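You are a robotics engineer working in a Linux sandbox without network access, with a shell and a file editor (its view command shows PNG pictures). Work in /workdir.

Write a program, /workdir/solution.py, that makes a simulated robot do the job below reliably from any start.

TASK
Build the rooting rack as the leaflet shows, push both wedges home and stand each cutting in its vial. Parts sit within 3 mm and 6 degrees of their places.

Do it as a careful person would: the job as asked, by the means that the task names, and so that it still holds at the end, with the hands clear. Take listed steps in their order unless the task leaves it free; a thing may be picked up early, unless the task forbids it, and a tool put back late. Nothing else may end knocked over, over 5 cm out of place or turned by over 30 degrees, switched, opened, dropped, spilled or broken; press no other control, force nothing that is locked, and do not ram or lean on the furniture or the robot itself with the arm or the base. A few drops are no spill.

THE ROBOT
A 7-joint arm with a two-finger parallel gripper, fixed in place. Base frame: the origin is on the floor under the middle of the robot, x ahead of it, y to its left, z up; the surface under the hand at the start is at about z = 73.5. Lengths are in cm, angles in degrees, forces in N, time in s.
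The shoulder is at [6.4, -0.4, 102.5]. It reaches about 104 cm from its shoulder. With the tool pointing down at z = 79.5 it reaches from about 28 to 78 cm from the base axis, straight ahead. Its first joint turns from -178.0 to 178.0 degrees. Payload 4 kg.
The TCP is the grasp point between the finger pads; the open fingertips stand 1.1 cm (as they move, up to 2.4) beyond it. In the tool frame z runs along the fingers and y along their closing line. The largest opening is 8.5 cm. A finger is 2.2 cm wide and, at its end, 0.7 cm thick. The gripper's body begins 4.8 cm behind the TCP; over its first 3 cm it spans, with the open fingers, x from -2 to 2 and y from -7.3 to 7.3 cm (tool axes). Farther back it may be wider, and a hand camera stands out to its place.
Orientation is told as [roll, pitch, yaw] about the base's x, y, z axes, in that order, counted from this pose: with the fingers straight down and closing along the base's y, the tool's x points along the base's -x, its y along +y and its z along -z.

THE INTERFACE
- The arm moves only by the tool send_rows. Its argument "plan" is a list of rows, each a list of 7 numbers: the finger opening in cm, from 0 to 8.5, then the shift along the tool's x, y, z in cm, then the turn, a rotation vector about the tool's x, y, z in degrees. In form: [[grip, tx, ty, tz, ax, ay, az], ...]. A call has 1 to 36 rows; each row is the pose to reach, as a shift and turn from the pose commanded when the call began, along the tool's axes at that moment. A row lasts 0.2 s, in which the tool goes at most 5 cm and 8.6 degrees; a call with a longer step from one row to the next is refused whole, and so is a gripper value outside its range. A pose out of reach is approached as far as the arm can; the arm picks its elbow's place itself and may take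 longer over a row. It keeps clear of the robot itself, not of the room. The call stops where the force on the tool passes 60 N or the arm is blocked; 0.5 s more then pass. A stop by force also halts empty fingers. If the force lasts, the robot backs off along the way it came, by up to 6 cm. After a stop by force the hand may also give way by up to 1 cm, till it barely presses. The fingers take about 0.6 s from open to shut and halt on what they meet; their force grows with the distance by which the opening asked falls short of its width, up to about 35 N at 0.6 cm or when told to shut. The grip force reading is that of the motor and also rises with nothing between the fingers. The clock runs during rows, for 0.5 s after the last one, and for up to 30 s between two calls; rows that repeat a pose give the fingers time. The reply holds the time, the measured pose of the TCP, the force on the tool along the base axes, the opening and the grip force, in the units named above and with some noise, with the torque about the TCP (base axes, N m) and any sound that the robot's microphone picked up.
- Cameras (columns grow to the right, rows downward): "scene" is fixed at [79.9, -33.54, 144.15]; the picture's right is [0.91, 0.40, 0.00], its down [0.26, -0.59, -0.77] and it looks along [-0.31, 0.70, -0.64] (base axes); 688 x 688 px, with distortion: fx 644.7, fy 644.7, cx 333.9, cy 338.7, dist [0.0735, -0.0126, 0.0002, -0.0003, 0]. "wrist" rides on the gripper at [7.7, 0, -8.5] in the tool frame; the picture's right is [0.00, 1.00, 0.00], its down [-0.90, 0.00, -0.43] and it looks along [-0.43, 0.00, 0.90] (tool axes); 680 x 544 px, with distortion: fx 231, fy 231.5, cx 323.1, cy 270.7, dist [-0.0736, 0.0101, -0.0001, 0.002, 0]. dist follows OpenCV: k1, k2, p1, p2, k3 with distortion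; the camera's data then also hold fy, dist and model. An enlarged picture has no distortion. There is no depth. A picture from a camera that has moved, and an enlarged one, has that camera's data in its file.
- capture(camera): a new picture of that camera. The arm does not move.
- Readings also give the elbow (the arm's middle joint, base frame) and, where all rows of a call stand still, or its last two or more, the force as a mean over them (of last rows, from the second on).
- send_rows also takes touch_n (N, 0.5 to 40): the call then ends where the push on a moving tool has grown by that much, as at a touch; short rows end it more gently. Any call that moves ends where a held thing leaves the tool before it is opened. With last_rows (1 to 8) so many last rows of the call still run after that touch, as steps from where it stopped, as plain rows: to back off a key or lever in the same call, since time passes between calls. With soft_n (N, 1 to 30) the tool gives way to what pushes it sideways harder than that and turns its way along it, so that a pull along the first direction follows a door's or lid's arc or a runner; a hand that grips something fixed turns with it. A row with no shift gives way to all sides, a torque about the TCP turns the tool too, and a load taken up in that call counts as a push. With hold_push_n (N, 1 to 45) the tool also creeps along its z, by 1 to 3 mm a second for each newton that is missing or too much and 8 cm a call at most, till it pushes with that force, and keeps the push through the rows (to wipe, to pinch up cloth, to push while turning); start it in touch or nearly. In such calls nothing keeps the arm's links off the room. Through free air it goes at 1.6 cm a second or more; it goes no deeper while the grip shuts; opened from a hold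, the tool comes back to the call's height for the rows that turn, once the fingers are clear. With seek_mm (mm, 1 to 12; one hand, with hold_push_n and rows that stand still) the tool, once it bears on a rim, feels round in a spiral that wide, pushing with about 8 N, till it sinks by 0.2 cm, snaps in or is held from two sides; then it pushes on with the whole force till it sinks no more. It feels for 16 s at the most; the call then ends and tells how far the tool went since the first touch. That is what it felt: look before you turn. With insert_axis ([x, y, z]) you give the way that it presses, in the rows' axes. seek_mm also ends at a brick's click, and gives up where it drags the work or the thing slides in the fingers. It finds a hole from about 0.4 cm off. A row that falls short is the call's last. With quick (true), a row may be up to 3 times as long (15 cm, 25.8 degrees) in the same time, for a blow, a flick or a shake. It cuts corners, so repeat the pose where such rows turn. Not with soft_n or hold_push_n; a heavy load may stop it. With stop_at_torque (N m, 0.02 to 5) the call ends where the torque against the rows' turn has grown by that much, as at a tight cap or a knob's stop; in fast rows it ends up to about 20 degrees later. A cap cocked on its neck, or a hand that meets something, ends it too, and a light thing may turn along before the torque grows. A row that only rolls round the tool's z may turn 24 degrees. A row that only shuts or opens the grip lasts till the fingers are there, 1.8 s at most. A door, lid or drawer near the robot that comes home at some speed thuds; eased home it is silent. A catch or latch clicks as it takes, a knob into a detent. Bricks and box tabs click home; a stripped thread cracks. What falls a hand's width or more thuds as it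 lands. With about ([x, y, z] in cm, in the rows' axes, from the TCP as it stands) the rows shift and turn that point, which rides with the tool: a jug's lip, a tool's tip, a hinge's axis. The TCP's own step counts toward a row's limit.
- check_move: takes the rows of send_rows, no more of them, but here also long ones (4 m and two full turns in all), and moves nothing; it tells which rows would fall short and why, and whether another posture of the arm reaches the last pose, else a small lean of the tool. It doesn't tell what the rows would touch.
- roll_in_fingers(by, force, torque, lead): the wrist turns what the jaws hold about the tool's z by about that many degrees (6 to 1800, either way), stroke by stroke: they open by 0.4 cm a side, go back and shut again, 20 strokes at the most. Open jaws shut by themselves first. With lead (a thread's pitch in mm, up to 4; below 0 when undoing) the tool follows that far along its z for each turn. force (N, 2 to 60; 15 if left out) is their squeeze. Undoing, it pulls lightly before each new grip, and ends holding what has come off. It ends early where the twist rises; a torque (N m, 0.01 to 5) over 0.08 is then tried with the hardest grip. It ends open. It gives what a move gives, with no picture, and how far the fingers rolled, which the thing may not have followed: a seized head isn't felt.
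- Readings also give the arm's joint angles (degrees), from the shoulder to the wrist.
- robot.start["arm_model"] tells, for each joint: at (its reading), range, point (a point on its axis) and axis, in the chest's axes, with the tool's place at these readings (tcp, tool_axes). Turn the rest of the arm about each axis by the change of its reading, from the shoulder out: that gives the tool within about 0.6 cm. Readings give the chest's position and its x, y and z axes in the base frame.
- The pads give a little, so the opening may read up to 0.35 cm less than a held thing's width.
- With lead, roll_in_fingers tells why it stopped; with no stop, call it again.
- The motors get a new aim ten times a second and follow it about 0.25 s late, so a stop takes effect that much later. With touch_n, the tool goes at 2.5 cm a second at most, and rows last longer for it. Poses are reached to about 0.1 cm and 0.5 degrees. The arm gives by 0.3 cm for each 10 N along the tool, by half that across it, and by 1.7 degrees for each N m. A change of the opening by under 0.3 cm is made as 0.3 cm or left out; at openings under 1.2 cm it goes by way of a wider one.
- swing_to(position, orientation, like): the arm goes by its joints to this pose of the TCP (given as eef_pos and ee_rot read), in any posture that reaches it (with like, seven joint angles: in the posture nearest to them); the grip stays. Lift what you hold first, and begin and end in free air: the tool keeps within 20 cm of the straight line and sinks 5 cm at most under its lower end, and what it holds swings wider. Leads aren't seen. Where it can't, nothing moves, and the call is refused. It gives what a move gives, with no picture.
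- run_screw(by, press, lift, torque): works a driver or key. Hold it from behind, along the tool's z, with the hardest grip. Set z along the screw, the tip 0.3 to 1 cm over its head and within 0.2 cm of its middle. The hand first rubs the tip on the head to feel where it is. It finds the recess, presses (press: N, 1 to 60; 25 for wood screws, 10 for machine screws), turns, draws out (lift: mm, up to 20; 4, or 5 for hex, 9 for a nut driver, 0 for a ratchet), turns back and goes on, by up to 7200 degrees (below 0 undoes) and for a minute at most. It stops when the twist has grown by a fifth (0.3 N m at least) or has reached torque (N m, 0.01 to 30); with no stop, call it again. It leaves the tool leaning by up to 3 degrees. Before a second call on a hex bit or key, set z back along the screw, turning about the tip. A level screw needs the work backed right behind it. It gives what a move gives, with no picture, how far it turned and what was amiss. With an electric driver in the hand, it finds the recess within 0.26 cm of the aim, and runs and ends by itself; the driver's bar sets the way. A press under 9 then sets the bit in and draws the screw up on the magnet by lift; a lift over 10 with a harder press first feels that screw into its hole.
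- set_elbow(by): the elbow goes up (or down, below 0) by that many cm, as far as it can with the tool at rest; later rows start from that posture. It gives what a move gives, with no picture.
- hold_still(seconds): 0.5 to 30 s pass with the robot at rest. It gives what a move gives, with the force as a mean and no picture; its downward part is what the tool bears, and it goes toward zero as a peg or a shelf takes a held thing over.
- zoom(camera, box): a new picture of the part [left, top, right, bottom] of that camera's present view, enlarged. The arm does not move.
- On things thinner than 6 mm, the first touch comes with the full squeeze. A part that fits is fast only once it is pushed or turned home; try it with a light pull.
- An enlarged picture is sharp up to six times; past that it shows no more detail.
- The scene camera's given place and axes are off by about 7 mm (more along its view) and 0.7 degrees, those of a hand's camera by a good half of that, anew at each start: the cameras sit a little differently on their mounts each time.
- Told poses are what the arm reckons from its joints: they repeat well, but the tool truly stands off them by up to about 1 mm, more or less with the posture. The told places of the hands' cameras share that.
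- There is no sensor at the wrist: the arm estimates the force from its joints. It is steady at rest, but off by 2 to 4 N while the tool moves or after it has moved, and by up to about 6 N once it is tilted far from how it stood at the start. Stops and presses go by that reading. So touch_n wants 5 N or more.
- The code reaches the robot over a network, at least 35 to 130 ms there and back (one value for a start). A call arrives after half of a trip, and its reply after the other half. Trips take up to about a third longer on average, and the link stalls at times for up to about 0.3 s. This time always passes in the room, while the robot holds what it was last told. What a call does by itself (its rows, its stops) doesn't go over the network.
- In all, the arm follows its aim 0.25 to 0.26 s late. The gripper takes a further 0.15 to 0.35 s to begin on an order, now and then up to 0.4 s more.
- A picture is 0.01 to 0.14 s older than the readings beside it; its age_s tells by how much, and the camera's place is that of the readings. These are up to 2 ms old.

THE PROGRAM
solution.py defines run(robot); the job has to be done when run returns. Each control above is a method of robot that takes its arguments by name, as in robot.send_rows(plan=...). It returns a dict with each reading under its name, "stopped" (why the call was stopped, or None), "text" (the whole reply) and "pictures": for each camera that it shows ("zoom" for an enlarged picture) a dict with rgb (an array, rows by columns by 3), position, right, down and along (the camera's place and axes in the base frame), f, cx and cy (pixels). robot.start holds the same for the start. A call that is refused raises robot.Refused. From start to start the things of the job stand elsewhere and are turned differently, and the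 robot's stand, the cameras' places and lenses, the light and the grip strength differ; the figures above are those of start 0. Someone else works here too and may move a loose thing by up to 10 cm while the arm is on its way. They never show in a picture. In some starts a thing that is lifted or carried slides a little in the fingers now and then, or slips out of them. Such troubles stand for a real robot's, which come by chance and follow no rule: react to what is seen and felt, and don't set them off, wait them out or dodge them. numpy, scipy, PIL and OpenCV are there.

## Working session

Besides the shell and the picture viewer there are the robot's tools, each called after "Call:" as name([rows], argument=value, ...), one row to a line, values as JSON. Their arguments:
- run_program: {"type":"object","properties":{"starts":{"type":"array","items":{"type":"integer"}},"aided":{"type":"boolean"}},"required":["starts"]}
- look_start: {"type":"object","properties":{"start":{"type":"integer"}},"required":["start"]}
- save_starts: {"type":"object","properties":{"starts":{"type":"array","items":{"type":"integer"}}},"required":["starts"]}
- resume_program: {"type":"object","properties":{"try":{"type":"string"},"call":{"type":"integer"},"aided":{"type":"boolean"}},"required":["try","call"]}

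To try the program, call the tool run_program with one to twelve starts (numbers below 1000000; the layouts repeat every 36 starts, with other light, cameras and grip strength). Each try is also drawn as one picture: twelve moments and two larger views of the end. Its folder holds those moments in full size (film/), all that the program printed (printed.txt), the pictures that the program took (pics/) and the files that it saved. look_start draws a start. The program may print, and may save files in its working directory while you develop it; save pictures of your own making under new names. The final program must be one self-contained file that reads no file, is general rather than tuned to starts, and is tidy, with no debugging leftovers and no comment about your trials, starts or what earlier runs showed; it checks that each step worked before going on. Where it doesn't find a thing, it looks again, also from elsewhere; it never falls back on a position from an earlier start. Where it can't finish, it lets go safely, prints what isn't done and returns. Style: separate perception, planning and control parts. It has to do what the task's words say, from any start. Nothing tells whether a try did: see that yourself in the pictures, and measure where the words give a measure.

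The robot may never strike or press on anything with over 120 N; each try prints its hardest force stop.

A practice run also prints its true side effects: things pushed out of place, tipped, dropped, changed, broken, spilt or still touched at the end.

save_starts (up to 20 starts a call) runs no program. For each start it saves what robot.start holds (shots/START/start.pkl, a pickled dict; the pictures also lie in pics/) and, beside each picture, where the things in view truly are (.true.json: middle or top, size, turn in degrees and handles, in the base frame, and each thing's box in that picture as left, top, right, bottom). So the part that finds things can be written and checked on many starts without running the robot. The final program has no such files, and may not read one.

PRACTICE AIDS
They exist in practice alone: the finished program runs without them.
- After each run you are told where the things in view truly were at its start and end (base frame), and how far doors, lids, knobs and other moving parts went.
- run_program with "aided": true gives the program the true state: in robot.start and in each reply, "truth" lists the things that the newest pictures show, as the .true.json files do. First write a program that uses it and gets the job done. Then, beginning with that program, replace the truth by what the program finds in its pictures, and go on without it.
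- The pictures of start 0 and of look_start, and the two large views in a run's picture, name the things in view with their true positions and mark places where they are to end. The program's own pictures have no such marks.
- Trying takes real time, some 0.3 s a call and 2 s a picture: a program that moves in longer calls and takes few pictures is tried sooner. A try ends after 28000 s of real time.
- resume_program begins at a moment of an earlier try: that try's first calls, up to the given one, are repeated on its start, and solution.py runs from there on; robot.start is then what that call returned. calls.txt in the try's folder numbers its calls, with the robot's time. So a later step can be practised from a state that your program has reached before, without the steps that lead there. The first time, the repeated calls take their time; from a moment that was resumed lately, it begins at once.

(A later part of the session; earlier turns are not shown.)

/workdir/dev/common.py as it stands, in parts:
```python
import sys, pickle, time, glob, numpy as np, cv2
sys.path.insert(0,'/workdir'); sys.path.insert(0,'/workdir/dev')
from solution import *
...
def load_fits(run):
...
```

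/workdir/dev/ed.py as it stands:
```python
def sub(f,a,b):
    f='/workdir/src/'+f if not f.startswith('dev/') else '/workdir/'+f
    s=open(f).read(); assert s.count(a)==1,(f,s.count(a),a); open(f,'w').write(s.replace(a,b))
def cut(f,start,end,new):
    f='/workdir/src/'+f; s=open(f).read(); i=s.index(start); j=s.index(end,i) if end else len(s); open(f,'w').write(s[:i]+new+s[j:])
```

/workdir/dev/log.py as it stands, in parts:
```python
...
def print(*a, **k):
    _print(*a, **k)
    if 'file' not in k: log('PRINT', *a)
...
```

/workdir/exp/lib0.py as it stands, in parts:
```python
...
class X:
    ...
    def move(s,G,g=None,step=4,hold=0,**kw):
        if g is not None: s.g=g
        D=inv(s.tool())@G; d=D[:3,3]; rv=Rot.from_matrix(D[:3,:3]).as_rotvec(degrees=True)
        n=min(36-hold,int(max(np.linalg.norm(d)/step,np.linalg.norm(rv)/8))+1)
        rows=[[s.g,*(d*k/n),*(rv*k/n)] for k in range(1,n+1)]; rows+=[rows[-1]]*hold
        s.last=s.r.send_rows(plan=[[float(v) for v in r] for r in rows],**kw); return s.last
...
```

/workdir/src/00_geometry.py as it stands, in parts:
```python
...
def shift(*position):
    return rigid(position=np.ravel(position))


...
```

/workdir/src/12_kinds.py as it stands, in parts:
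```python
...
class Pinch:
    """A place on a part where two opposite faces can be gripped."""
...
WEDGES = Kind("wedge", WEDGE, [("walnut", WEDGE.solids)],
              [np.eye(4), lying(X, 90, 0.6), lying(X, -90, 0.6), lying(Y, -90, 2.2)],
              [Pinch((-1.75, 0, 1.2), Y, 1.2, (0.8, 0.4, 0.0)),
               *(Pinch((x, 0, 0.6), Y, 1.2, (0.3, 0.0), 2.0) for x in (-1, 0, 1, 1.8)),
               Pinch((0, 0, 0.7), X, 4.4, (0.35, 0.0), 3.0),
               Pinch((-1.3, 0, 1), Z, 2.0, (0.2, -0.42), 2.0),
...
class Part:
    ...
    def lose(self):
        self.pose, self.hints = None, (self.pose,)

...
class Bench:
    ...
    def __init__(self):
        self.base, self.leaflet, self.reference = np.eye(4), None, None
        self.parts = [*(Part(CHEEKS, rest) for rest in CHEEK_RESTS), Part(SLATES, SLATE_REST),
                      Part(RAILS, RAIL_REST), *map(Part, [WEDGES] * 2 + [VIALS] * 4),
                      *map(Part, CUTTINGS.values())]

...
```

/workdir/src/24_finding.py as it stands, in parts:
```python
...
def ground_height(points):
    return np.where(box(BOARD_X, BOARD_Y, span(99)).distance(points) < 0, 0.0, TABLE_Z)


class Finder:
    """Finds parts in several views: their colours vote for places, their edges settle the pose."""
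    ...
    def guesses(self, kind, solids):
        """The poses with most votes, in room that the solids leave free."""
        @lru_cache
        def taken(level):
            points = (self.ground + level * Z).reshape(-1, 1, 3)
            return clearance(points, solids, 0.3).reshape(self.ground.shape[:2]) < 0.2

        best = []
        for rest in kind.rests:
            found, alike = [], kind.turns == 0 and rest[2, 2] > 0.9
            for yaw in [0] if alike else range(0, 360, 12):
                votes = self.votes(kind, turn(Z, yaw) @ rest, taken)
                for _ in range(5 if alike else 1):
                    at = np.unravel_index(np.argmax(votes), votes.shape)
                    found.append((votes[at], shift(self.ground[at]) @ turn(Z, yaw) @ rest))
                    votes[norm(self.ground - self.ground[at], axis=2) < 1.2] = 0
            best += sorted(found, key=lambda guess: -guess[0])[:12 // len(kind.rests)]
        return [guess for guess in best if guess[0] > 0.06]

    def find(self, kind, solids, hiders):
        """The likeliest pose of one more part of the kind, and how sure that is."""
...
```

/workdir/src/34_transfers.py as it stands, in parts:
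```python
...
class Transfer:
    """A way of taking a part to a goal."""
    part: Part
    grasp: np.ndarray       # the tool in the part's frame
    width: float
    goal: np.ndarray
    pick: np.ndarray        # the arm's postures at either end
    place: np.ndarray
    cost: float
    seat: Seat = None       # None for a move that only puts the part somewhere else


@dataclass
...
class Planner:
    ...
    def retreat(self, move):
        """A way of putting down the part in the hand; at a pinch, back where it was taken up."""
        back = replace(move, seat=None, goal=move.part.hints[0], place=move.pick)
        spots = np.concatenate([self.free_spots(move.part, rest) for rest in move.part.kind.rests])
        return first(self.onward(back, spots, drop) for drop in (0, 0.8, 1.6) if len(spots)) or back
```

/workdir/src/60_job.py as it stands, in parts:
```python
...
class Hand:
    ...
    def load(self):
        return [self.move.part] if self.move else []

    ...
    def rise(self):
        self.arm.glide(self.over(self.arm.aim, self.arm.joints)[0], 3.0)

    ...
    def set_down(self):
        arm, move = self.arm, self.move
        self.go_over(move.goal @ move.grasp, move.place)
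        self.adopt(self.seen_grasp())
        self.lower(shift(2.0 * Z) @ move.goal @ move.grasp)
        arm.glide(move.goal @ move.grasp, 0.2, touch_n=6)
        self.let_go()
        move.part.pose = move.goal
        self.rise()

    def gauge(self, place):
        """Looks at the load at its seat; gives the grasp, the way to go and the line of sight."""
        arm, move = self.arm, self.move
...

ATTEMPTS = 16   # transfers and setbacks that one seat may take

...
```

View /workdir/view/a.png

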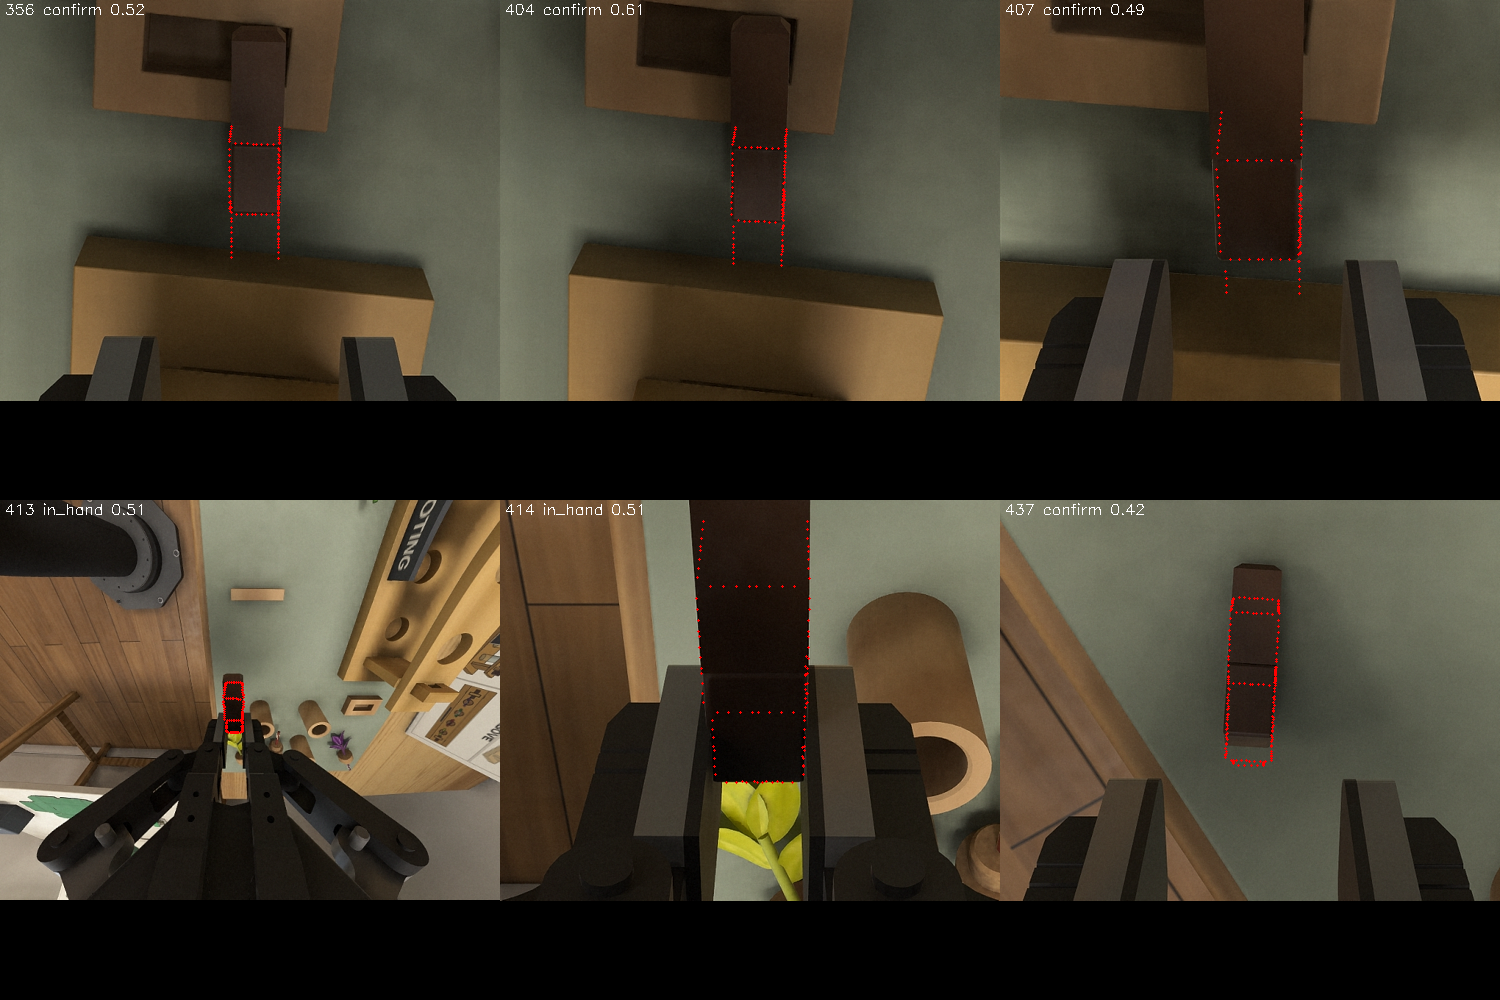

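```bash
cd /workdir; cat runs/051_start22/printed.txt; grep -n "PRINT" runs/051_start22/log.txt; n=$(grep "not gripped" runs/051_start22/log.txt | head -1 | sed 's/#\([0-9]*\).*/\1/'); dev/lg 051_start22 $((n-14)) $((n+75)) | grep -v swing | cut -c1-150 | awk '!/send_/ || NR<24'
```

```text
slate: the vial is not where it was
left wedge: the wedge is not where it was
left wedge: the wedge was not gripped
right wedge: the wedge is not where it was
right wedge: the wedge was not gripped
Not done: nothing
calls 792 real 1473 t 1195.8
134:#99 PRINT slate: the vial is not where it was
299:#220 PRINT left wedge: the wedge is not where it was
341:#250 PRINT left wedge: the wedge was not gripped
464:#342 PRINT right wedge: the wedge is not where it was
502:#372 PRINT right wedge: the wedge was not gripped
1055:#792 PRINT Not done: nothing
1056:#792 PRINT calls 792 real 1473 t 1195.8
#237 send_ n20 t329 [ -7.75 -13.98 24.98] F [-2.6 -0.6 0.6] g 8.52 0.0 
#240 found wedge (([-22.27, -3.68, 0. ]), ([0., 0., 1.])) 0.68
#240 fit near WEDGE [224, 226, 228, 230] [-0.1 0.09 0.21 20.91 1.63 6.28] s0.38 at [ 20.82 -25. -0.69]
#240 PLAN left wedge ('wedge', ([-22.27, -3.68, 0. ]), '>', ([-16. , -19.48, 0. ]), False, (4.4), 10, 10, (4.2))
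#241 send_ n2 t359 [ 20.23 -13.94 24.02] F [-2.4 -0.8 -0.8] g 5.64 0.1 
#244 fit confirm WEDGE [243, 244] [ 0.01 -0. 0. 0. 0. -0.02] s0.64 at [-22.27 -3.68 0. ]
#244 fit confirm WEDGE [243, 244] [ 0.01 -0. 0. 0. 0. -0.02] s0.64 at [-22.27 -3.68 0. ]
#244 fit confirm WEDGE [243, 244] [ 0.01 -0. 0. 0. 0. -0.01] s0.64 at [-22.27 -3.68 0. ]
#245 send_ n5 {'touch_n': 8.0} t370 [-22.27 -4.09 5.34] F [ 0.8 -0.2 1.1] g 5.64 0.0 
#247 fit confirm WEDGE [246, 247] [-0.01 -0.01 0. 0. 0. 0.13] s0.62 at [-22.28 -3.69 0. ]
#247 fit confirm WEDGE [246, 247] [-0.01 -0.01 0. 0. 0. 0.13] s0.61 at [-22.28 -3.69 0. ]
#247 fit confirm WEDGE [246, 247] [-0.01 -0.01 0. 0. 0. 0.14] s0.61 at [-22.28 -3.69 0. ]
#248 send_ n2 {'touch_n': 8.0} t372 [-22.25 -4.09 2.82] F [-0.8 -0.6 0.3] g 5.64 0.0 
#249 send_ n2 t374 [-22.38 -3.98 3.22] F [-1.6 -0.1 4.3] g 3.44 0.0 
#250 send_ n2 t376 [-22.38 -3.98 3.23] F [-1.4 -0.3 0. ] g 5.64 0.1 
#250 PRINT left wedge: the wedge was not gripped
#251 send_ n4 t377 [-22.33 -4.06 14.28] F [-0.8 -0.2 -0.7] g 5.64 0.0 
#252 send_ n2 t378 [-22.34 -4.05 14.29] F [-0.8 -0.1 -0.3] g 8.52 0.1 
#257 send_ n17 t390 [39.88 -6.71 19.94] F [-0.6 -0.1 0.7] g 8.52 0.1 
#267 send_ n16 t409 [-6.06 -8.67 23.04] F [-2.1 -1.4 -0.6] g 8.52 0.0 
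#270 found wedge (([-21.64, -3.62, 0. ]), ([0., 0., 1.])) 0.69
#270 fit near WEDGE [254, 256, 258, 260] [ 0.63 0.11 0.04 0.91 0.45 -1.21] s0.77 at [-21.65 -3.61 0.04]
#270 PLAN left wedge ('wedge', ([-21.65, -3.61, 0.04]), '>', ([-15.48, -20. , 0. ]), False, (1.2), 1, 0, (4.0))
#275 fit confirm WEDGE [274, 275] [-0.01 0. 0. -0. -0. 0.64] s0.55 at [-21.66 -3.59 0.04]
#275 fit confirm WEDGE [274, 275] [-0.01 0. 0. -0. -0. 0.59] s0.55 at [-21.66 -3.59 0.04]
#275 fit confirm WEDGE [274, 275] [-0.01 0. 0. -0. -0. 0.65] s0.55 at [-21.66 -3.59 0.04]
#278 fit confirm WEDGE [277, 278] [-0.03 0.01 -0. 0. -0. 0.07] s0.56 at [-21.69 -3.58 0.04]
#278 fit confirm WEDGE [277, 278] [-0.03 0.01 0. 0. -0. 0.07] s0.56 at [-21.69 -3.58 0.04]
#278 fit confirm WEDGE [277, 278] [-0.03 0.01 -0. 0. -0. 0.06] s0.57 at [-21.69 -3.58 0.04]
#287 held WEDGE [284, 285, 287] [-0.02 -0. -0.01 -0.01 0.08 0.01] s0.57 at [-15.5 -20.05 12.51]
#292 PLAN left wedge ('wedge', ([-15.48, -20. , 0. ]), '>', ([-15.7, 0. , 9. ]), True, (1.2), 0, 0, (0.3))
#296 fit confirm WEDGE [295, 296] [0.07 0.03 0. 0. 0. 0.07] s0.66 at [-15.41 -19.97 0. ]
#296 fit confirm WEDGE [295, 296] [0.07 0.03 0. 0. 0. 0.07] s0.66 at [-15.41 -19.97 0. ]
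#296 fit confirm WEDGE [295, 296] [0.07 0.03 0. 0. 0. 0.08] s0.66 at [-15.41 -19.97 0. ]
#299 fit confirm WEDGE [298, 299] [-0.01 -0.01 0. 0. 0. 0.06] s0.57 at [-15.42 -19.99 0. ]
#299 fit confirm WEDGE [298, 299] [-0.01 -0.02 0. 0. 0. 0.16] s0.58 at [-15.42 -19.99 0. ]
#299 fit confirm WEDGE [298, 299] [-0.01 -0.01 0. 0. 0. 0.05] s0.58 at [-15.42 -19.99 0. ]
#308 held WEDGE [305, 306, 308] [-0.03 -0.04 -0.04 0.01 0.04 -0.02] s0.58 at [-16.63 0.02 12.63]
#313 held WEDGE [310, 311, 313] [ 0.02 0.07 0.01 -0.01 0.01 0.03] s0.44 at [-17.38 -0.08 9.29]
#319 held WEDGE [316, 317, 319] [-0.01 0.01 0. -0. 0.01 0. ] s0.35 at [-15.71 -0.02 9.06]
#325 fit check_seated WEDGE [322, 323, 325] [-0. -0.02 -0.01 0.03 -0.02 0.03] s0.66 at [-15.7 -0.02 8.99]
#325 fit check_seated WEDGE [322, 323, 325] [-0. -0.02 -0.01 0.11 -0.48 0.27] s0.68 at [-15.7 -0.02 8.99]
#325 SEATED left wedge [1.7 0.04]
```

```bash
cd /workdir; cat src/40_control.py; for r in runs/051*; do echo $r; grep -v "^calls\|Not done: nothing" $r/printed.txt | head -6; done
```

```text
# ==================================================================================================
# Control
# ==================================================================================================

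class Setback(Exception):
    """A step did not work out; the job looks again and retries."""


class Hindered(Setback):
    """The hand could not get to where it was meant to go."""


class GiveUp(Exception):
    """The job cannot be finished."""


class Arm:
    """Moves the hand and takes pictures, all in the board frame."""

    def __init__(self, robot):
        self.robot, self.reading, self.opening = robot, robot.start, 8.5
        self.hold = None    # "firm" or "light" while something is carried
        self.mount_errors = {"wrist": np.eye(4), "scene": np.eye(4)}
        self.told_aim, self.readings = told_tool(robot.start), 1
        self.set_board(np.eye(4))

    def set_board(self, board):
        start = self.robot.start
        chest = rigid(np.transpose(start["chest axes"]), start["chest position"])
        self.board, self.kinematics = board, Kinematics(start["arm_model"], inv(board) @ chest)

    @property
    def tool(self):
        return inv(self.board) @ told_tool(self.reading)

    @property
    def aim(self):
        """The pose last commanded, from which the next rows count."""
        return inv(self.board) @ self.told_aim

    @property
    def joints(self):
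        return np.array(self.reading["joint angles"])

    @property
    def width(self):
        return self.reading["grip_width"]

    @property
    def feels_something(self):
        return self.width > 0.15 and self.reading["grasp_force"] > 0.35

    def locate(self, view):
        return view.locate(self.board, self.mount_errors[view.name])

    def view(self, picture, camera):
        return self.locate(View(picture, camera, self.reading))

    def look(self, camera="wrist"):
        return self.view(self.robot.capture(camera=camera)["pictures"][camera], camera)

    def zoom(self, view, points):
        """An enlarged picture of the part of the present view in which the points lie."""
        uv = np.clip(view.project(points), 0, view.size)
        low, high = uv.min(0), uv.max(0)
        half = np.clip((0.55 * (high - low) / view.size).max(), 0.085, 0.5) * view.size
        middle = np.clip((low + high) / 2, half, view.size - half)
        bounds = [int(edge) for edge in (*(middle - half), *(middle + half))]
        return self.view(self.robot.zoom(camera=view.name, box=bounds)["pictures"]["zoom"], view.name)

    def note(self, reading, expected, may_touch=False):
        """Takes in a reading; tells whether the move ended at a touch."""
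        self.reading, stopped = reading, reading["stopped"]
        lag = untwist(inv(expected) @ told_tool(reading))  # poses scatter, so the aim is averaged
        self.readings = 1 if norm(lag[:3]) > 0.2 or norm(lag[3:]) > 1 else min(self.readings + 1, 6)
        self.told_aim = expected @ twist(lag / self.readings)
        if self.hold == "firm" and not self.feels_something:
            raise Setback("it slipped out of the fingers")
        if stopped and not may_touch:
            raise Hindered(f"the arm was {stopped}")
        return bool(stopped)

    def send(self, steps, **options):
        plan = [[float(self.opening), *map(float, step)] for step in steps]
        return self.note(self.robot.send_rows(plan=plan, **options),
                         self.told_aim @ twist(steps[-1]), "touch_n" in options or not np.any(steps))

    def trace(self, poses, stride=4.0, **options):
        """Takes the tool through closely spaced poses; tells whether it ended at a touch."""
        poses = list(poses)
        while poses:
            origin, steps = inv(self.aim), [np.zeros(6)]
            while poses and len(steps) < 30 and norm(steps[-1][3:]) < 130:
                step = untwist(origin @ poses.pop(0))
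                change = step - steps[-1]
                count = int(max(norm(change[:3]) / stride, norm(change[3:]) / 8.2)) + 1
                steps += list(np.linspace(steps[-1], step, count + 1)[1:])
            if self.send(steps[1:], **options):
                return True
        return False

    def glide(self, goal, stride=2.0, **options):
        """Moves in a straight line."""
        start = self.aim
        step = untwist(inv(start) @ goal)
        count = int(max(norm(step[:3]) / stride, norm(step[3:]) / 5)) + 1
        return self.trace([start @ twist(step * (k + 1) / count) for k in range(count)], **options)

    def grip(self, opening):
        self.opening, self.hold = opening, None
        self.send([np.zeros(6)] * 2)

    def grip_gently(self, width):
        """Shuts on a soft thing by one least step from just clear of it.

        Jaws that go on from a touch, or that are held well short of their aim, bite hard.
        """
        for clear in width + np.array([0.045] * 5 + [0.0, -0.08]):
            self.grip(width + 0.6)
            self.grip(clear + 0.045)
            if self.width > clear:
                self.grip(min(self.width, self.opening) - 0.2)
                if self.reading["grasp_force"] > 0.8:
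                    return

    def swing(self, posture, splits=3):
        """Goes by the joints, in halves where the whole way is refused."""
        told = self.board @ self.kinematics.forward(posture[None])[0][0]
        angles = Rotation.from_matrix(told[:3, :3] @ FINGERS_DOWN).as_euler("xyz", degrees=True)
        try:
            self.note(self.robot.swing_to(position=told[:3, 3].tolist(), like=posture.tolist(),
                                          orientation=angles.tolist()), told)
        except self.robot.Refused:
            if np.abs(posture - self.joints).max() < 30 or not splits:
                self.trace(self.kinematics.forward(between(self.joints, posture))[0])
            else:
                self.swing((self.joints + posture) / 2, splits - 1)
                self.swing(posture, splits - 1)

    def travel(self, posture, points, solids):
        """Takes the arm to a posture, keeping the points (tool frame) clear of the solids."""
        route = plan_route(self.kinematics, self.joints, posture, points, solids)
        if route is None:
            raise Hindered("no free way for the arm")
        for stage in route:
            change = np.abs(stage - self.joints)
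            if change[[0, 2, 4, 6]].max() > 20:
                self.swing(stage)
            elif change.max() > 0.5:
                self.trace(self.kinematics.forward(between(self.joints, stage))[0])


runs/051_start13
runs/051_start14
yellow cutting: the yellow cutting has slid in the fingers
runs/051_start15
vial 2: the vial lies otherwise than it seemed
vial 4: no vial is to be had
vial 4: the vial lies otherwise than it seemed
vial 4: no vial is to be had
vial 4: the vial lies otherwise than it seemed
vial 4: no vial is to be had
runs/051_start16
runs/051_start17
right wedge: the wedge has slid in the fingers
right wedge: the wedge has slid in the fingers
right wedge: the wedge has slid in the fingers
right wedge: the wedge has slid in the fingers
runs/051_start18
slate: the vial is not where it was
vial 1: the vial is not where it was
runs/051_start19
right cheek: the cheek has slid in the fingers
right wedge: the wedge lies otherwise than it seemed
right wedge: the wedge is not where it was
right wedge: the wedge has slid in the fingers
right wedge: the wedge has slid in the fingers
right wedge: the wedge has slid in the fingers
runs/051_start21
right cheek: the cheek has slid in the fingers
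vial 1: the vial is not where it was
vial 3: the vial lies otherwise than it seemed
vial 3: the vial has slid in the fingers
vial 4: no vial is to be had
vial 4: the vial is not where it was
runs/051_start22
slate: the vial is not where it was
left wedge: the wedge is not where it was
left wedge: the wedge was not gripped
right wedge: the wedge is not where it was
right wedge: the wedge was not gripped
runs/051_start8
vial 4: the vial has slid in the fingers
green cutting: the green cutting has slid in the fingers
```

```bash
cd /workdir; dev/lg 051_start22 335 396 | grep -v swing | cut -c1-150 | grep -v "send_ n[1-9][0-9]"; dev/lg 051_start21 425 560 | grep "PLAN\|PRINT\|found\|near"
```

```text
#337 fit check_seated WEDGE [334, 335, 337] [-0.01 -0.03 0. 0.04 -0. 0.04] s0.46 at [-14.01 -0.03 9. ]
#337 fit check_seated WEDGE [334, 335, 337] [-0.01 -0.03 0.01 0.21 -0.49 0.29] s0.49 at [-14.01 -0.03 9.01]
#337 SEATED left wedge [0.03 0.05]
#337 PLAN right wedge ('wedge', ([ 12.93, -22.75, 0.6 ]), '>', ([-17.68, -19.45, 2.2 ]), False, (2.0), 40, 50, (8.4))
#338 send_ n2 t550 [-14.74 -0.01 14.7 ] F [-0.4 -1.3 -1.1] g 3.2 0.1 
#342 fit confirm WEDGE [341, 342] [ 0.4 -0.22 0. -0. -0. -0.43] s0.32 at [ 12.63 -23.08 0.6 ]
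#342 fit confirm WEDGE [341, 342] [-0.02 -0.21 -0. 0. -0. 0.49] s0.23 at [ 12.72 -22.69 0.6 ]
#342 fit confirm WEDGE [341, 342] [-0.81 0.83 0. -0. -0. 0.47] s0.36 at [ 13.92 -22.17 0.6 ]
#342 PRINT right wedge: the wedge is not where it was
#343 send_ n1 t555 [ 12.2 -23.59 14.97] F [-1.9 -1.3 -0.4] g 3.2 0.1 
#344 send_ n2 t557 [ 12.2 -23.59 14.97] F [-2. -1.4 -0.4] g 8.52 0.0 
#362 found wedge (([ 12.8 , -23.71, -0.9 ]), ([0., 0., 1.])) 0.45
#362 fit near WEDGE [346, 348, 350, 352] [-0.02 0.33 0.08 5.35 -0.47 -0.63] s0.55 at [ 12.93 -22.84 0.27]
#362 PLAN right wedge ('wedge', ([ 12.93, -22.84, 0.27]), '>', ([ 13.48, -19.36, 0.6 ]), False, (2.0), 5, 0, (2.6))
#363 send_ n2 t616 [-24.94 -9.41 22.97] F [ 0.6 -1. 0.3] g 3.16 0.1 
#366 fit confirm WEDGE [365, 366] [ 0.02 -0.05 0. 0. -0. -1.98] s0.27 at [ 12.92 -22.81 0.27]
#366 fit confirm WEDGE [365, 366] [-0.05 -0.02 0. -0. -0. 0.17] s0.28 at [ 12.91 -22.79 0.27]
#366 fit confirm WEDGE [365, 366] [-0.8 0.38 0. -0. -0. -1.23] s0.36 at [ 13.51 -22.13 0.27]
#367 send_ n5 {'touch_n': 8.0} t631 [ 14.58 -23.16 5.66] F [ 0.1 -0.1 0.1] g 3.16 0.0 
#369 fit confirm WEDGE [368, 369] [ 0.12 0.16 0. 0. 0. -4.57] s0.29 at [ 13.74 -22.21 0.27]
#369 fit confirm WEDGE [368, 369] [-0.01 0.13 -0. -0. 0. -1.4 ] s0.22 at [ 13.67 -22.13 0.27]
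#369 fit confirm WEDGE [368, 369] [ 0.12 0.17 -0. 0. 0. -4.56] s0.29 at [ 13.75 -22.21 0.27]
#370 send_ n2 {'touch_n': 8.0} t632 [ 14.79 -23.41 3.15] F [ 0.1 -0.6 -0.5] g 3.16 0.0 
#371 send_ n2 t634 [ 14.78 -23.4 3.17] F [ 0.1 -0.6 -0.4] g 1.2 20.5 
#372 send_ n2 t636 [ 14.78 -23.4 3.17] F [ 0.1 -0.6 -0.5] g 3.2 0.1 
#372 PRINT right wedge: the wedge was not gripped
#373 send_ n4 t637 [ 14.76 -23.36 15.1 ] F [-0.3 0.1 0.1] g 3.2 0.1 
#374 send_ n2 t639 [ 14.76 -23.38 15.05] F [-0.6 -0.4 0.4] g 8.52 0.0 
#375 send_ n9 t642 [ 22.42 -12.7 24.03] F [-1.1 0. -0.4] g 8.52 0.1 
#392 found wedge (([ 12.83, -22.98, 0. ]), ([0., 0., 1.])) 0.69
#392 fit near WEDGE [376, 378, 380, 382] [ 0.37 -0.72 0.38 -4.29 0.92 8.91] s0.48 at [ 13.29 -22.38 1.02]
#392 PLAN right wedge ('wedge', ([ 12.83, -22.98, 0. ]), '>', ([15.7, 0. , 9. ]), True, (1.2), 0, 0, (0.3))
#393 send_ n2 t680 [-19.53 -10.69 24.02] F [ 1. -0.1 -1.4] g 2.36 0.1 
#396 fit confirm WEDGE [395, 396] [ 0.02 -0.01 0. 0. 0. -0.2 ] s0.70 at [ 12.81 -22.96 0. ]
#396 fit confirm WEDGE [395, 396] [ 0.02 -0.01 0. 0. 0. -0.2 ] s0.71 at [ 12.81 -22.96 0. ]
#396 fit confirm WEDGE [395, 396] [ 0.02 -0.01 0. 0. 0. -0.2 ] s0.71 at [ 12.81 -22.96 0. ]
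#438 PLAN vial 4 None
#438 PRINT vial 4: no vial is to be had
#458 found vial (([-30.93, 21.16, 0.5 ]), ([-0.06, -1. , 0. ])) 0.42
#458 fit near VIAL [442, 444, 446, 448] [ 0.04 0.37 -0.29 3.8 0.92 0. ] s0.45 at [-31.52 10.14 0.13]
#458 PLAN vial 4 ('vial', ([-30.93, 21.16, 0.5 ]), '>', ([9.6, 0. , 0.8]), True, (2.8), 40, 50, (3.3))
#462 PRINT vial 4: the vial is not where it was
#482 found vial (([-31.54, 10.27, 0.5 ]), ([0.03, 1. , 0. ])) 0.37
#482 fit near VIAL [466, 468, 470, 472] [-0.13 0.29 -0.11 3.19 0.88 -0. ] s0.42 at [-31.05 21.28 0.79]
#482 PLAN vial 4 ('vial', ([-31.54, 10.27, 0.5 ]), '>', ([-20.76, -20.75, 1.4 ]), False, (2.8), 30, 30, (1.7))
#499 PRINT vial 4: the vial has slid in the fingers
#510 PLAN vial 4 ('vial', ([-20.76, -20.75, 1.4 ]), '>', ([9.6, 0. , 0.8]), True, (2.8), 40, 50, (3.2))
#515 PRINT vial 4: the vial lies otherwise than it seemed
#516 PLAN vial 4 ('vial', ([-22.1 , -21.76, 1.4 ]), '>', ([9.6, 0. , 0.8]), True, (2.8), 40, 50, (3.2))
#553 PLAN purple cutting ('purple cutting', ([36.16, -8.58, 1.47]), '>', ([-40. , -13.49, 1.55]), False, (2.45), 10, 12, (3.6))
```

```bash
cd /workdir; dev/lg 051_start21 455 552 all | grep -v "swing\|send_\|at_rack\|follow_rack\|STEP" | cut -c1-150; dev/lg 051_start21 330 380 all | grep "confirm\|mouth\|right_way\|PRINT\|PLAN" | head -20; cat dev/t_find.py; ls shots
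```

```text
#458 share review purple cutting 0.71
#458 share review green cutting 0.68
#458 share review red cutting 0.75
#458 share review yellow cutting 0.83
#458 found vial (([-30.93, 21.16, 0.5 ]), ([-0.06, -1. , 0. ])) 0.42
#458 fit near VIAL [442, 444, 446, 448] [ 0.04 0.37 -0.29 3.8 0.92 0. ] s0.45 at [-31.52 10.14 0.13]
#458 share near vial 1.0
#458 PLAN vial 4 ('vial', ([-30.93, 21.16, 0.5 ]), '>', ([9.6, 0. , 0.8]), True, (2.8), 40, 50, (3.3))
#462 fit confirm VIAL [461, 462] [ 0. -0.16 0. 0. -0. 1.74] s0.32 at [-31.26 21.17 0.5 ]
#462 fit confirm VIAL [461, 462] [ 0. -0.16 0. -0. 0. 1.71] s0.32 at [-31.26 21.17 0.5 ]
#462 fit confirm VIAL [461, 462] [ 0.01 -0.16 0. 0. -0. 1.79] s0.31 at [-31.27 21.17 0.5 ]
#462 fit right_way_round rack [462] [-0.01 0.12 0.05 0.54 0.13 -0. ] s0.24 at [-31.28 21.13 0.67]
#462 fit right_way_round rack [462] [-0.01 -0.03 -0.02 0.06 -0.14 0. ] s0.37 at [-31.58 10.16 0.52]
#462 share bears_out vial 0.5
#462 PRINT vial 4: the vial is not where it was
#482 share review purple cutting 0.74
#482 share review green cutting 0.64
#482 share review red cutting 0.73
#482 share review yellow cutting 0.86
#482 found vial (([-31.54, 10.27, 0.5 ]), ([0.03, 1. , 0. ])) 0.37
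#482 fit near VIAL [466, 468, 470, 472] [-0.13 0.29 -0.11 3.19 0.88 -0. ] s0.42 at [-31.05 21.28 0.79]
#482 share near vial 1.0
#482 PLAN vial 4 ('vial', ([-31.54, 10.27, 0.5 ]), '>', ([-20.76, -20.75, 1.4 ]), False, (2.8), 30, 30, (1.7))
#486 fit confirm VIAL [485, 486] [-0.03 0.08 -0. 0. -0. 0.09] s0.35 at [-31.61 10.24 0.5 ]
#486 fit confirm VIAL [485, 486] [-0.03 0.08 -0. 0. -0. 0.08] s0.35 at [-31.61 10.24 0.5 ]
#486 fit confirm VIAL [485, 486] [-0.06 0.08 -0. 0. -0. 0.09] s0.35 at [-31.61 10.21 0.5 ]
#486 fit right_way_round rack [486] [-0.02 0.06 -0.09 -0.14 -0.11 -0. ] s0.32 at [-31.61 10.15 0.54]
#486 fit right_way_round rack [486] [ 0.01 -0.04 0.08 -0.35 -0.06 0. ] s0.25 at [-31.36 21.16 0.57]
#486 share bears_out vial 0.51
#489 fit confirm VIAL [488, 489] [-0.09 -0.01 -0. 0. -0. -0.27] s0.42 at [-31.63 10.15 0.5 ]
#489 fit confirm VIAL [488, 489] [-0.09 -0.01 -0. -0. -0. -0.26] s0.42 at [-31.63 10.15 0.5 ]
#489 fit confirm VIAL [488, 489] [ 0.52 -0.02 -0. 0. -0. -0.29] s0.39 at [-31.61 10.77 0.5 ]
#489 fit right_way_round rack [489] [-0.02 0.07 -0.03 0. 0.05 -0. ] s0.30 at [-31.6 10.12 0.57]
#489 fit right_way_round rack [489] [-0. -0.17 0.04 -0.39 -0.29 -0. ] s0.19 at [-31.34 21.1 0.71]
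#489 share bears_out vial 0.48
#499 held VIAL [496, 497, 499] [-1.37 0.02 0.87 -0.1 0.78 -0.16] s0.39 at [-19.33 -19.95 13.98]
#499 fit right_way_round rack [497, 499] [ 0.03 0. -0.04 0.12 0.17 0. ] s0.22 at [-19.37 -19.97 14. ]
#499 fit right_way_round rack [497, 499] [-0.03 -0.04 -0.21 0.07 0.47 -0. ] s0.23 at [ -9.62 -14.35 13.88]
#499 PRINT vial 4: the vial has slid in the fingers
#505 held VIAL [502, 503, 505] [-0.01 -0.01 0. -0. -0.15 -0. ] s0.37 at [-20.8 -20.76 13.88]
#505 fit right_way_round rack [503, 505] [-0.05 0.09 -0.07 -0.03 -0.31 -0. ] s0.19 at [-20.85 -20.82 13.97]
#505 fit right_way_round rack [503, 505] [ 0.02 0.04 0.26 0.14 -0.15 -0. ] s0.19 at [-11.52 -15.37 13.82]
#510 PLAN vial 4 ('vial', ([-20.76, -20.75, 1.4 ]), '>', ([9.6, 0. , 0.8]), True, (2.8), 40, 50, (3.2))
#515 fit confirm VIAL [514, 515] [ 0.05 -0.23 -0. 0. 0. 0.13] s0.28 at [-20.6 -20.94 1.4 ]
#515 fit confirm VIAL [514, 515] [ 0.08 -0.12 0. -0. -0. 1.16] s0.26 at [-20.57 -20.91 1.4 ]
#515 fit confirm VIAL [514, 515] [-1.67 -0.21 0. 0. 0. -0.07] s0.40 at [-22.1 -21.76 1.4 ]
#515 fit right_way_round rack [515] [-0.01 0.03 0.04 -0.17 0.08 0. ] s0.37 at [-22.06 -21.75 1.41]
#515 fit right_way_round rack [515] [-0.02 -0.03 -0.02 0.06 -0.15 -0. ] s0.28 at [-12.56 -16.27 1.42]
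#515 share bears_out vial 0.45
#515 PRINT vial 4: the vial lies otherwise than it seemed
#516 PLAN vial 4 ('vial', ([-22.1 , -21.76, 1.4 ]), '>', ([9.6, 0. , 0.8]), True, (2.8), 40, 50, (3.2))
#520 fit confirm VIAL [519, 520] [ 0.03 -0. 0. 0. 0. -0.02] s0.43 at [-22.08 -21.75 1.4 ]
#520 fit confirm VIAL [519, 520] [ 0.03 -0. -0. 0. -0. -0.01] s0.43 at [-22.08 -21.75 1.4 ]
#520 fit confirm VIAL [519, 520] [ 0.03 -0. 0. 0. 0. -0.01] s0.43 at [-22.08 -21.75 1.4 ]
#520 fit right_way_round rack [520] [ 0.01 0.01 0.02 -0.04 0. -0. ] s0.40 at [-22.07 -21.73 1.41]
#520 fit right_way_round rack [520] [-0.01 0.1 0.04 -0.5 -0.11 -0. ] s0.28 at [-12.58 -16.28 1.35]
#520 share bears_out vial 0.44
#523 fit confirm VIAL [522, 523] [-0.07 -0.02 0. 0. 0. 0.05] s0.42 at [-22.12 -21.81 1.4 ]
#523 fit confirm VIAL [522, 523] [-0.06 -0.02 0. -0. 0. 0.04] s0.42 at [-22.12 -21.8 1.4 ]
#523 fit confirm VIAL [522, 523] [-0.06 -0.04 -0. 0. -0. 0.17] s0.43 at [-22.1 -21.83 1.4 ]
#523 fit right_way_round rack [523] [-0. 0.04 0.11 -0.07 0.06 -0. ] s0.34 at [-22.02 -21.76 1.43]
#523 fit right_way_round rack [523] [-0.04 0.05 0.05 0.27 0.07 -0. ] s0.30 at [-12.62 -16.37 1.32]
#523 share bears_out vial 0.1
#534 held VIAL [531, 532, 534] [-0.02 0.01 -0.08 0.01 0.08 0.01] s0.43 at [ 9.55 0.01 12.56]
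#534 fit right_way_round rack [532, 534] [ 0.02 -0.01 0. -0.08 -0.01 -0. ] s0.36 at [ 9.56 0.03 12.56]
#534 fit right_way_round rack [532, 534] [ 0. 0.01 -0.23 -0.19 -0.18 0. ] s0.27 at [ 9.5 0.04 23.79]
#539 held VIAL [536, 537, 539] [-0.03 0.01 -0.02 -0.08 0.22 -0.09] s0.48 at [ 9.58 -0.04 10.04]
#546 held VIAL [543, 544, 546] [-0.02 -0.02 -0.01 -0.01 0.11 -0.01] s0.55 at [9.6 0.05 0.8 ]
#552 fit check_seated VIAL [549, 550, 552] [ 0.01 0.01 -0. -0.11 0.03 0. ] s0.63 at [9.59 0.01 0.8 ]
#552 fit check_seated VIAL [549, 550, 552] [ 0.02 0.01 0. -0.15 -0.04 0. ] s0.63 at [9.59 0.02 0.8 ]
#552 share bears_out vial nan
#552 SEATED vial 4 [0.03 0.12]
#331 fit confirm VIAL [330, 331] [-0.03 -0. -0. -0. 0. -0. ] s0.45 at [-19.83 -4.28 0.1 ]
#331 fit confirm VIAL [330, 331] [-0.03 -0. -0. -0. 0. -0. ] s0.45 at [-19.83 -4.28 0.1 ]
#331 fit confirm VIAL [330, 331] [-0.03 -0. -0. -0. 0. -0. ] s0.46 at [-19.83 -4.28 0.1 ]
#360 PLAN vial 2 ('vial', ([ 5.8 , -9.86, 0. ]), '>', ([-3.2, 0. , 0.8]), True, (2.8), 0, 0, (0.1))
#364 fit confirm VIAL [363, 364] [ 0.01 -0.04 0. 0. 0. 0. ] s0.43 at [ 5.81 -9.91 0. ]
#364 fit confirm VIAL [363, 364] [ 0.01 -0.04 0. 0. 0. 0. ] s0.43 at [ 5.81 -9.91 0. ]
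#364 fit confirm VIAL [363, 364] [ 0.01 -0.04 0. 0. 0. 0. ] s0.43 at [ 5.81 -9.91 0. ]
from common import *
NAMES={'purple':'trade','green':'pothos','red':'coleus','yellow':'philo'}
for i in (map(int,sys.argv[1:]) if sys.argv[1:] else range(len(SURVEYS))):
    d,arm,views=load(SURVEYS[i]); T=truths(d,arm); t0=time.time(); ref=board_colour(views)
    L,s=find_leaflet(views,ref); order=read_leaflet(views,L)
    hiders=LANDMARKS.solids+moved(SLATE.solids,SLATE_REST); F=Finder(views,ref,hiders); out=[''.join(c[0] for c in order or 'x')]
    solids=hiders+[box(span(22),(-1,40),(-2,30)).moved(frame(L[:3,3],Z,L[:3,0]))]
    F.discount('glass',moved(LEAFLET.solids,L))
    for kind in [*CUTTINGS.values(),*[WEDGES]*3,*[VIALS]*5]:
        pose,sure=F.find(kind,solids,hiders)
        if pose is None: out.append(f'{kind.name[:3]}:none'); continue
        part=Part(kind,pose); solids=solids+part.solids; hiders=hiders+part.hiders; F.discount(kind.colours[0][0],part.solids)
        key=NAMES.get(kind.name.split()[0],kind.name); c=apply(pose,{'wedge':(0,0,1),'vial':(0,0,5.5)}.get(kind.name,(0,0,1.75)))
        n,p,yaw,tilt=min([t for t in T if key in t[0]],key=lambda t:norm(t[1]-c))
        dy=(bearing(pose[:3,0])-yaw+180)%360-180 if kind.name=='wedge' else angle_between(pose[:3,2],np.sin(np.radians(tilt))*heading(yaw-90)+np.cos(np.radians(tilt))*Z)
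        out.append(f'{kind.name[:1]}:{sure:.2f}/{norm(p-c):.1f}/{dy:.0f}'+(f'@{c[0]:.0f},{c[1]:.0f}' if norm(p-c)>1 else ''))
    print(SURVEYS[i].split('_')[1][5:7],' '.join(out[:1]+out[1:]),round(time.time()-t0),flush=True)
0
1
10
11
12
13
14
15
16
17
18
19
2
20
21
22
23
24
25
3
4
5
6
7
8
9
```

```bash
cd /workdir; OMP_NUM_THREADS=1 dev/py dev/t_find.py > /tmp/find_before.txt 2>&1 & 
cd /workdir; sleep 3; python3 - <<'E'
import sys; sys.path.insert(0,'/workdir/dev')
from ed import *
sub('12_kinds.py','Pinch((0, 0, 0.7), X, 4.4, (0.35, 0.0), 3.0)','Pinch((0, 0, 0.6), X, 4.4, (0.35, 0.2), 3.0)')
sub('34_transfers.py','''    seat: Seat = None       # None for a move that only puts the part somewhere else
''','''    seat: Seat = None       # None for a move that only puts the part somewhere else
    is_retreat: bool = False
''')
sub('34_transfers.py','''        back = replace(move, seat=None, goal=move.part.hints[0], place=move.pick)
''','''        back = replace(move, seat=None, goal=move.part.hints[0], place=move.pick, is_retreat=True)
''')
sub('60_job.py','''        move.part.pose = move.goal
        self.rise()
''','''        move.part.pose = move.goal
        if move.is_retreat:  # it may not have been held as it seemed
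            move.part.lose()
        self.rise()
''')
sub('60_job.py','ATTEMPTS = 16 ','ATTEMPTS = 24 ')
sub('24_finding.py','''        return [guess for guess in best if guess[0] > 0.06]
''','''        around = 1.2 * np.array([X, -X, Y, -Y])  # at the board's edge, it may rest on either level
        return [(votes, shift((height - ground_height(pose[:3, 3])) * Z) @ pose)
                for votes, pose in best if votes > 0.06
                for height in set(ground_height(pose[:3, 3] + around))]
''')
E
dev/build.sh; cat > dev/t_x.py <<'E'
from common import *
F=load_fits('051_start22'); d=pickle.load(open('runs/051_start22/state343.pkl','rb')) if os.path.exists('runs/051_start22/state343.pkl') else None
for f in F:
    if f['who']=='near' and f['name']=='WEDGE':
        V=f['get'](); fi=Finder(V,d['reference'],f['hiders']); p,s=fi.find(WEDGES,f['hiders'],f['hiders']); print(f['calls'][0],p[:3,3],p[:3,2],s)
E
OMP_NUM_THREADS=1 dev/py dev/t_x.py; wait; cat /tmp/find_before.txt
```

```text
224 [-22.27  -3.68   0.  ] [0. 0. 1.] 0.6840760378687354
254 [-21.64  -3.62   0.  ] [0. 0. 1.] 0.6862030585040901
346 [ 12.8  -23.38   0.  ] [0. 0. 1.] 0.6483425593353531
376 [ 12.83 -22.99   0.  ] [0. 0. 1.] 0.684994410517911
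0/ pgry p:0.72/0.2/1 g:0.67/0.3/0 r:0.57/0.2/3 y:0.65/0.2/1 w:0.77/0.1/0 w:0.69/0.1/0 w:0.22/34.5/100@13,-25 v:0.47/0.1/0 v:0.46/0.1/0 v:0.45/0.3/178 v:0.35/0.1/0 v:0.21/19.0/90@-12,-25 24
1/ pgry p:0.68/0.2/154 g:0.66/0.3/3 r:0.70/0.3/1 y:0.76/0.2/1 w:0.71/0.1/0 w:0.65/0.1/0 w:0.35/41.6/51@55,-27 v:0.55/0.1/0 v:0.50/0.1/0 v:0.47/0.1/179 v:0.46/0.1/0 v:0.20/15.1/90@-14,-25 24
2/ pgry p:0.49/0.3/1 g:0.58/0.3/4 r:0.60/0.3/1 y:0.49/0.3/6 w:0.72/0.1/-0 w:0.70/0.1/0 w:0.21/24.7/95@-53,-25 v:0.39/0.1/0 v:0.37/0.1/0 v:0.37/0.1/0 v:0.30/0.1/0 v:0.25/74.1/90@53,-25 22
3/ pgry p:0.61/0.1/2 g:0.62/0.2/1 r:0.67/0.3/0 y:0.58/0.2/1 w:0.67/0.1/-1 w:0.63/0.1/0 w:0.28/20.1/36@54,-27 v:0.36/0.1/0 v:0.35/0.1/0 v:0.33/0.1/0 v:0.30/0.1/0 v:0.17/15.0/90@-15,-25 24
5/ pgry p:0.71/0.2/1 g:0.72/0.3/1 r:0.62/0.3/1 y:0.60/0.2/2 w:0.77/0.1/0 w:0.72/0.1/1 w:0.42/18.2/-20@54,-27 v:0.49/0.1/0 v:0.47/0.1/0 v:0.43/0.1/0 v:0.39/0.1/0 v:0.24/41.3/90@22,-25 23
6/ pgry p:0.68/0.2/0 g:0.51/0.3/2 r:0.66/0.3/1 y:0.66/0.2/1 w:0.74/0.1/-0 w:0.71/0.1/-0 w:0.37/13.9/-55@34,-8 v:0.43/0.1/0 v:0.41/0.1/0 v:0.41/0.1/0 v:0.41/0.1/0 v:0.20/16.1/90@-6,-25 23
8/ pgry p:0.66/0.2/5 g:0.51/0.3/157 r:0.70/0.3/1 y:0.64/0.2/1 w:0.77/0.1/0 w:0.73/0.1/0 w:0.25/33.0/-93@18,-25 v:0.40/0.1/0 v:0.39/0.1/0 v:0.39/0.1/0 v:0.37/0.1/0 v:0.23/17.6/90@-12,-25 24
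12 pgry p:0.78/0.1/1 g:0.73/0.4/1 r:0.76/0.3/1 y:0.71/0.2/1 w:0.74/0.1/-0 w:0.70/0.2/0 w:0.41/41.3/-147@55,-27 v:0.50/0.1/0 v:0.49/0.2/0 v:0.48/0.1/0 v:0.45/0.1/0 v:0.27/15.6/90@-11,-25 23
14 pgry p:0.65/0.3/1 g:0.48/0.3/1 r:0.67/0.2/1 y:0.59/0.3/1 w:0.64/0.1/-1 w:0.65/0.1/0 w:0.20/21.9/-61@-13,-26 v:0.37/0.1/0 v:0.36/0.1/0 v:0.35/0.1/0 v:0.35/0.1/0 v:0.21/14.9/90@-19,-25 22
15 pgry p:0.65/0.1/1 g:0.59/0.2/156 r:0.63/0.3/4 y:0.64/0.2/1 w:0.79/0.1/1 w:0.79/0.1/0 w:0.37/54.5/17@52,-24 v:0.54/0.1/0 v:0.47/0.1/0 v:0.45/0.2/180 v:0.43/0.1/0 v:0.22/17.1/90@-14,-25 23
19 pgry p:0.66/0.1/1 g:0.75/0.2/1 r:0.67/0.3/1 y:0.69/0.2/1 w:0.76/0.1/-0 w:0.65/0.2/1 w:0.27/24.1/-59@-22,-25 v:0.57/0.1/0 v:0.52/0.1/0 v:0.46/0.1/0 v:0.44/0.1/0 v:0.25/15.3/90@-13,-25 23
22 pgry p:0.70/0.2/0 g:0.64/0.3/2 r:0.66/0.3/0 y:0.52/0.2/3 w:0.47/1.0/1 w:0.66/0.1/-0 w:0.27/8.1/6@21,-25 v:0.47/0.2/0 v:0.44/0.1/0 v:0.41/0.1/0 v:0.36/0.1/0 v:0.16/56.4/90@20,-26 22
24 pgry p:0.62/0.2/1 g:0.68/0.3/1 r:0.61/0.2/2 y:0.65/0.2/0 w:0.68/0.1/-1 w:0.67/0.1/0 w:0.42/50.2/-153@34,-16 v:0.45/0.1/0 v:0.44/0.1/0 v:0.43/0.2/180 v:0.39/0.2/0 v:0.28/20.4/90@4,10 22
```

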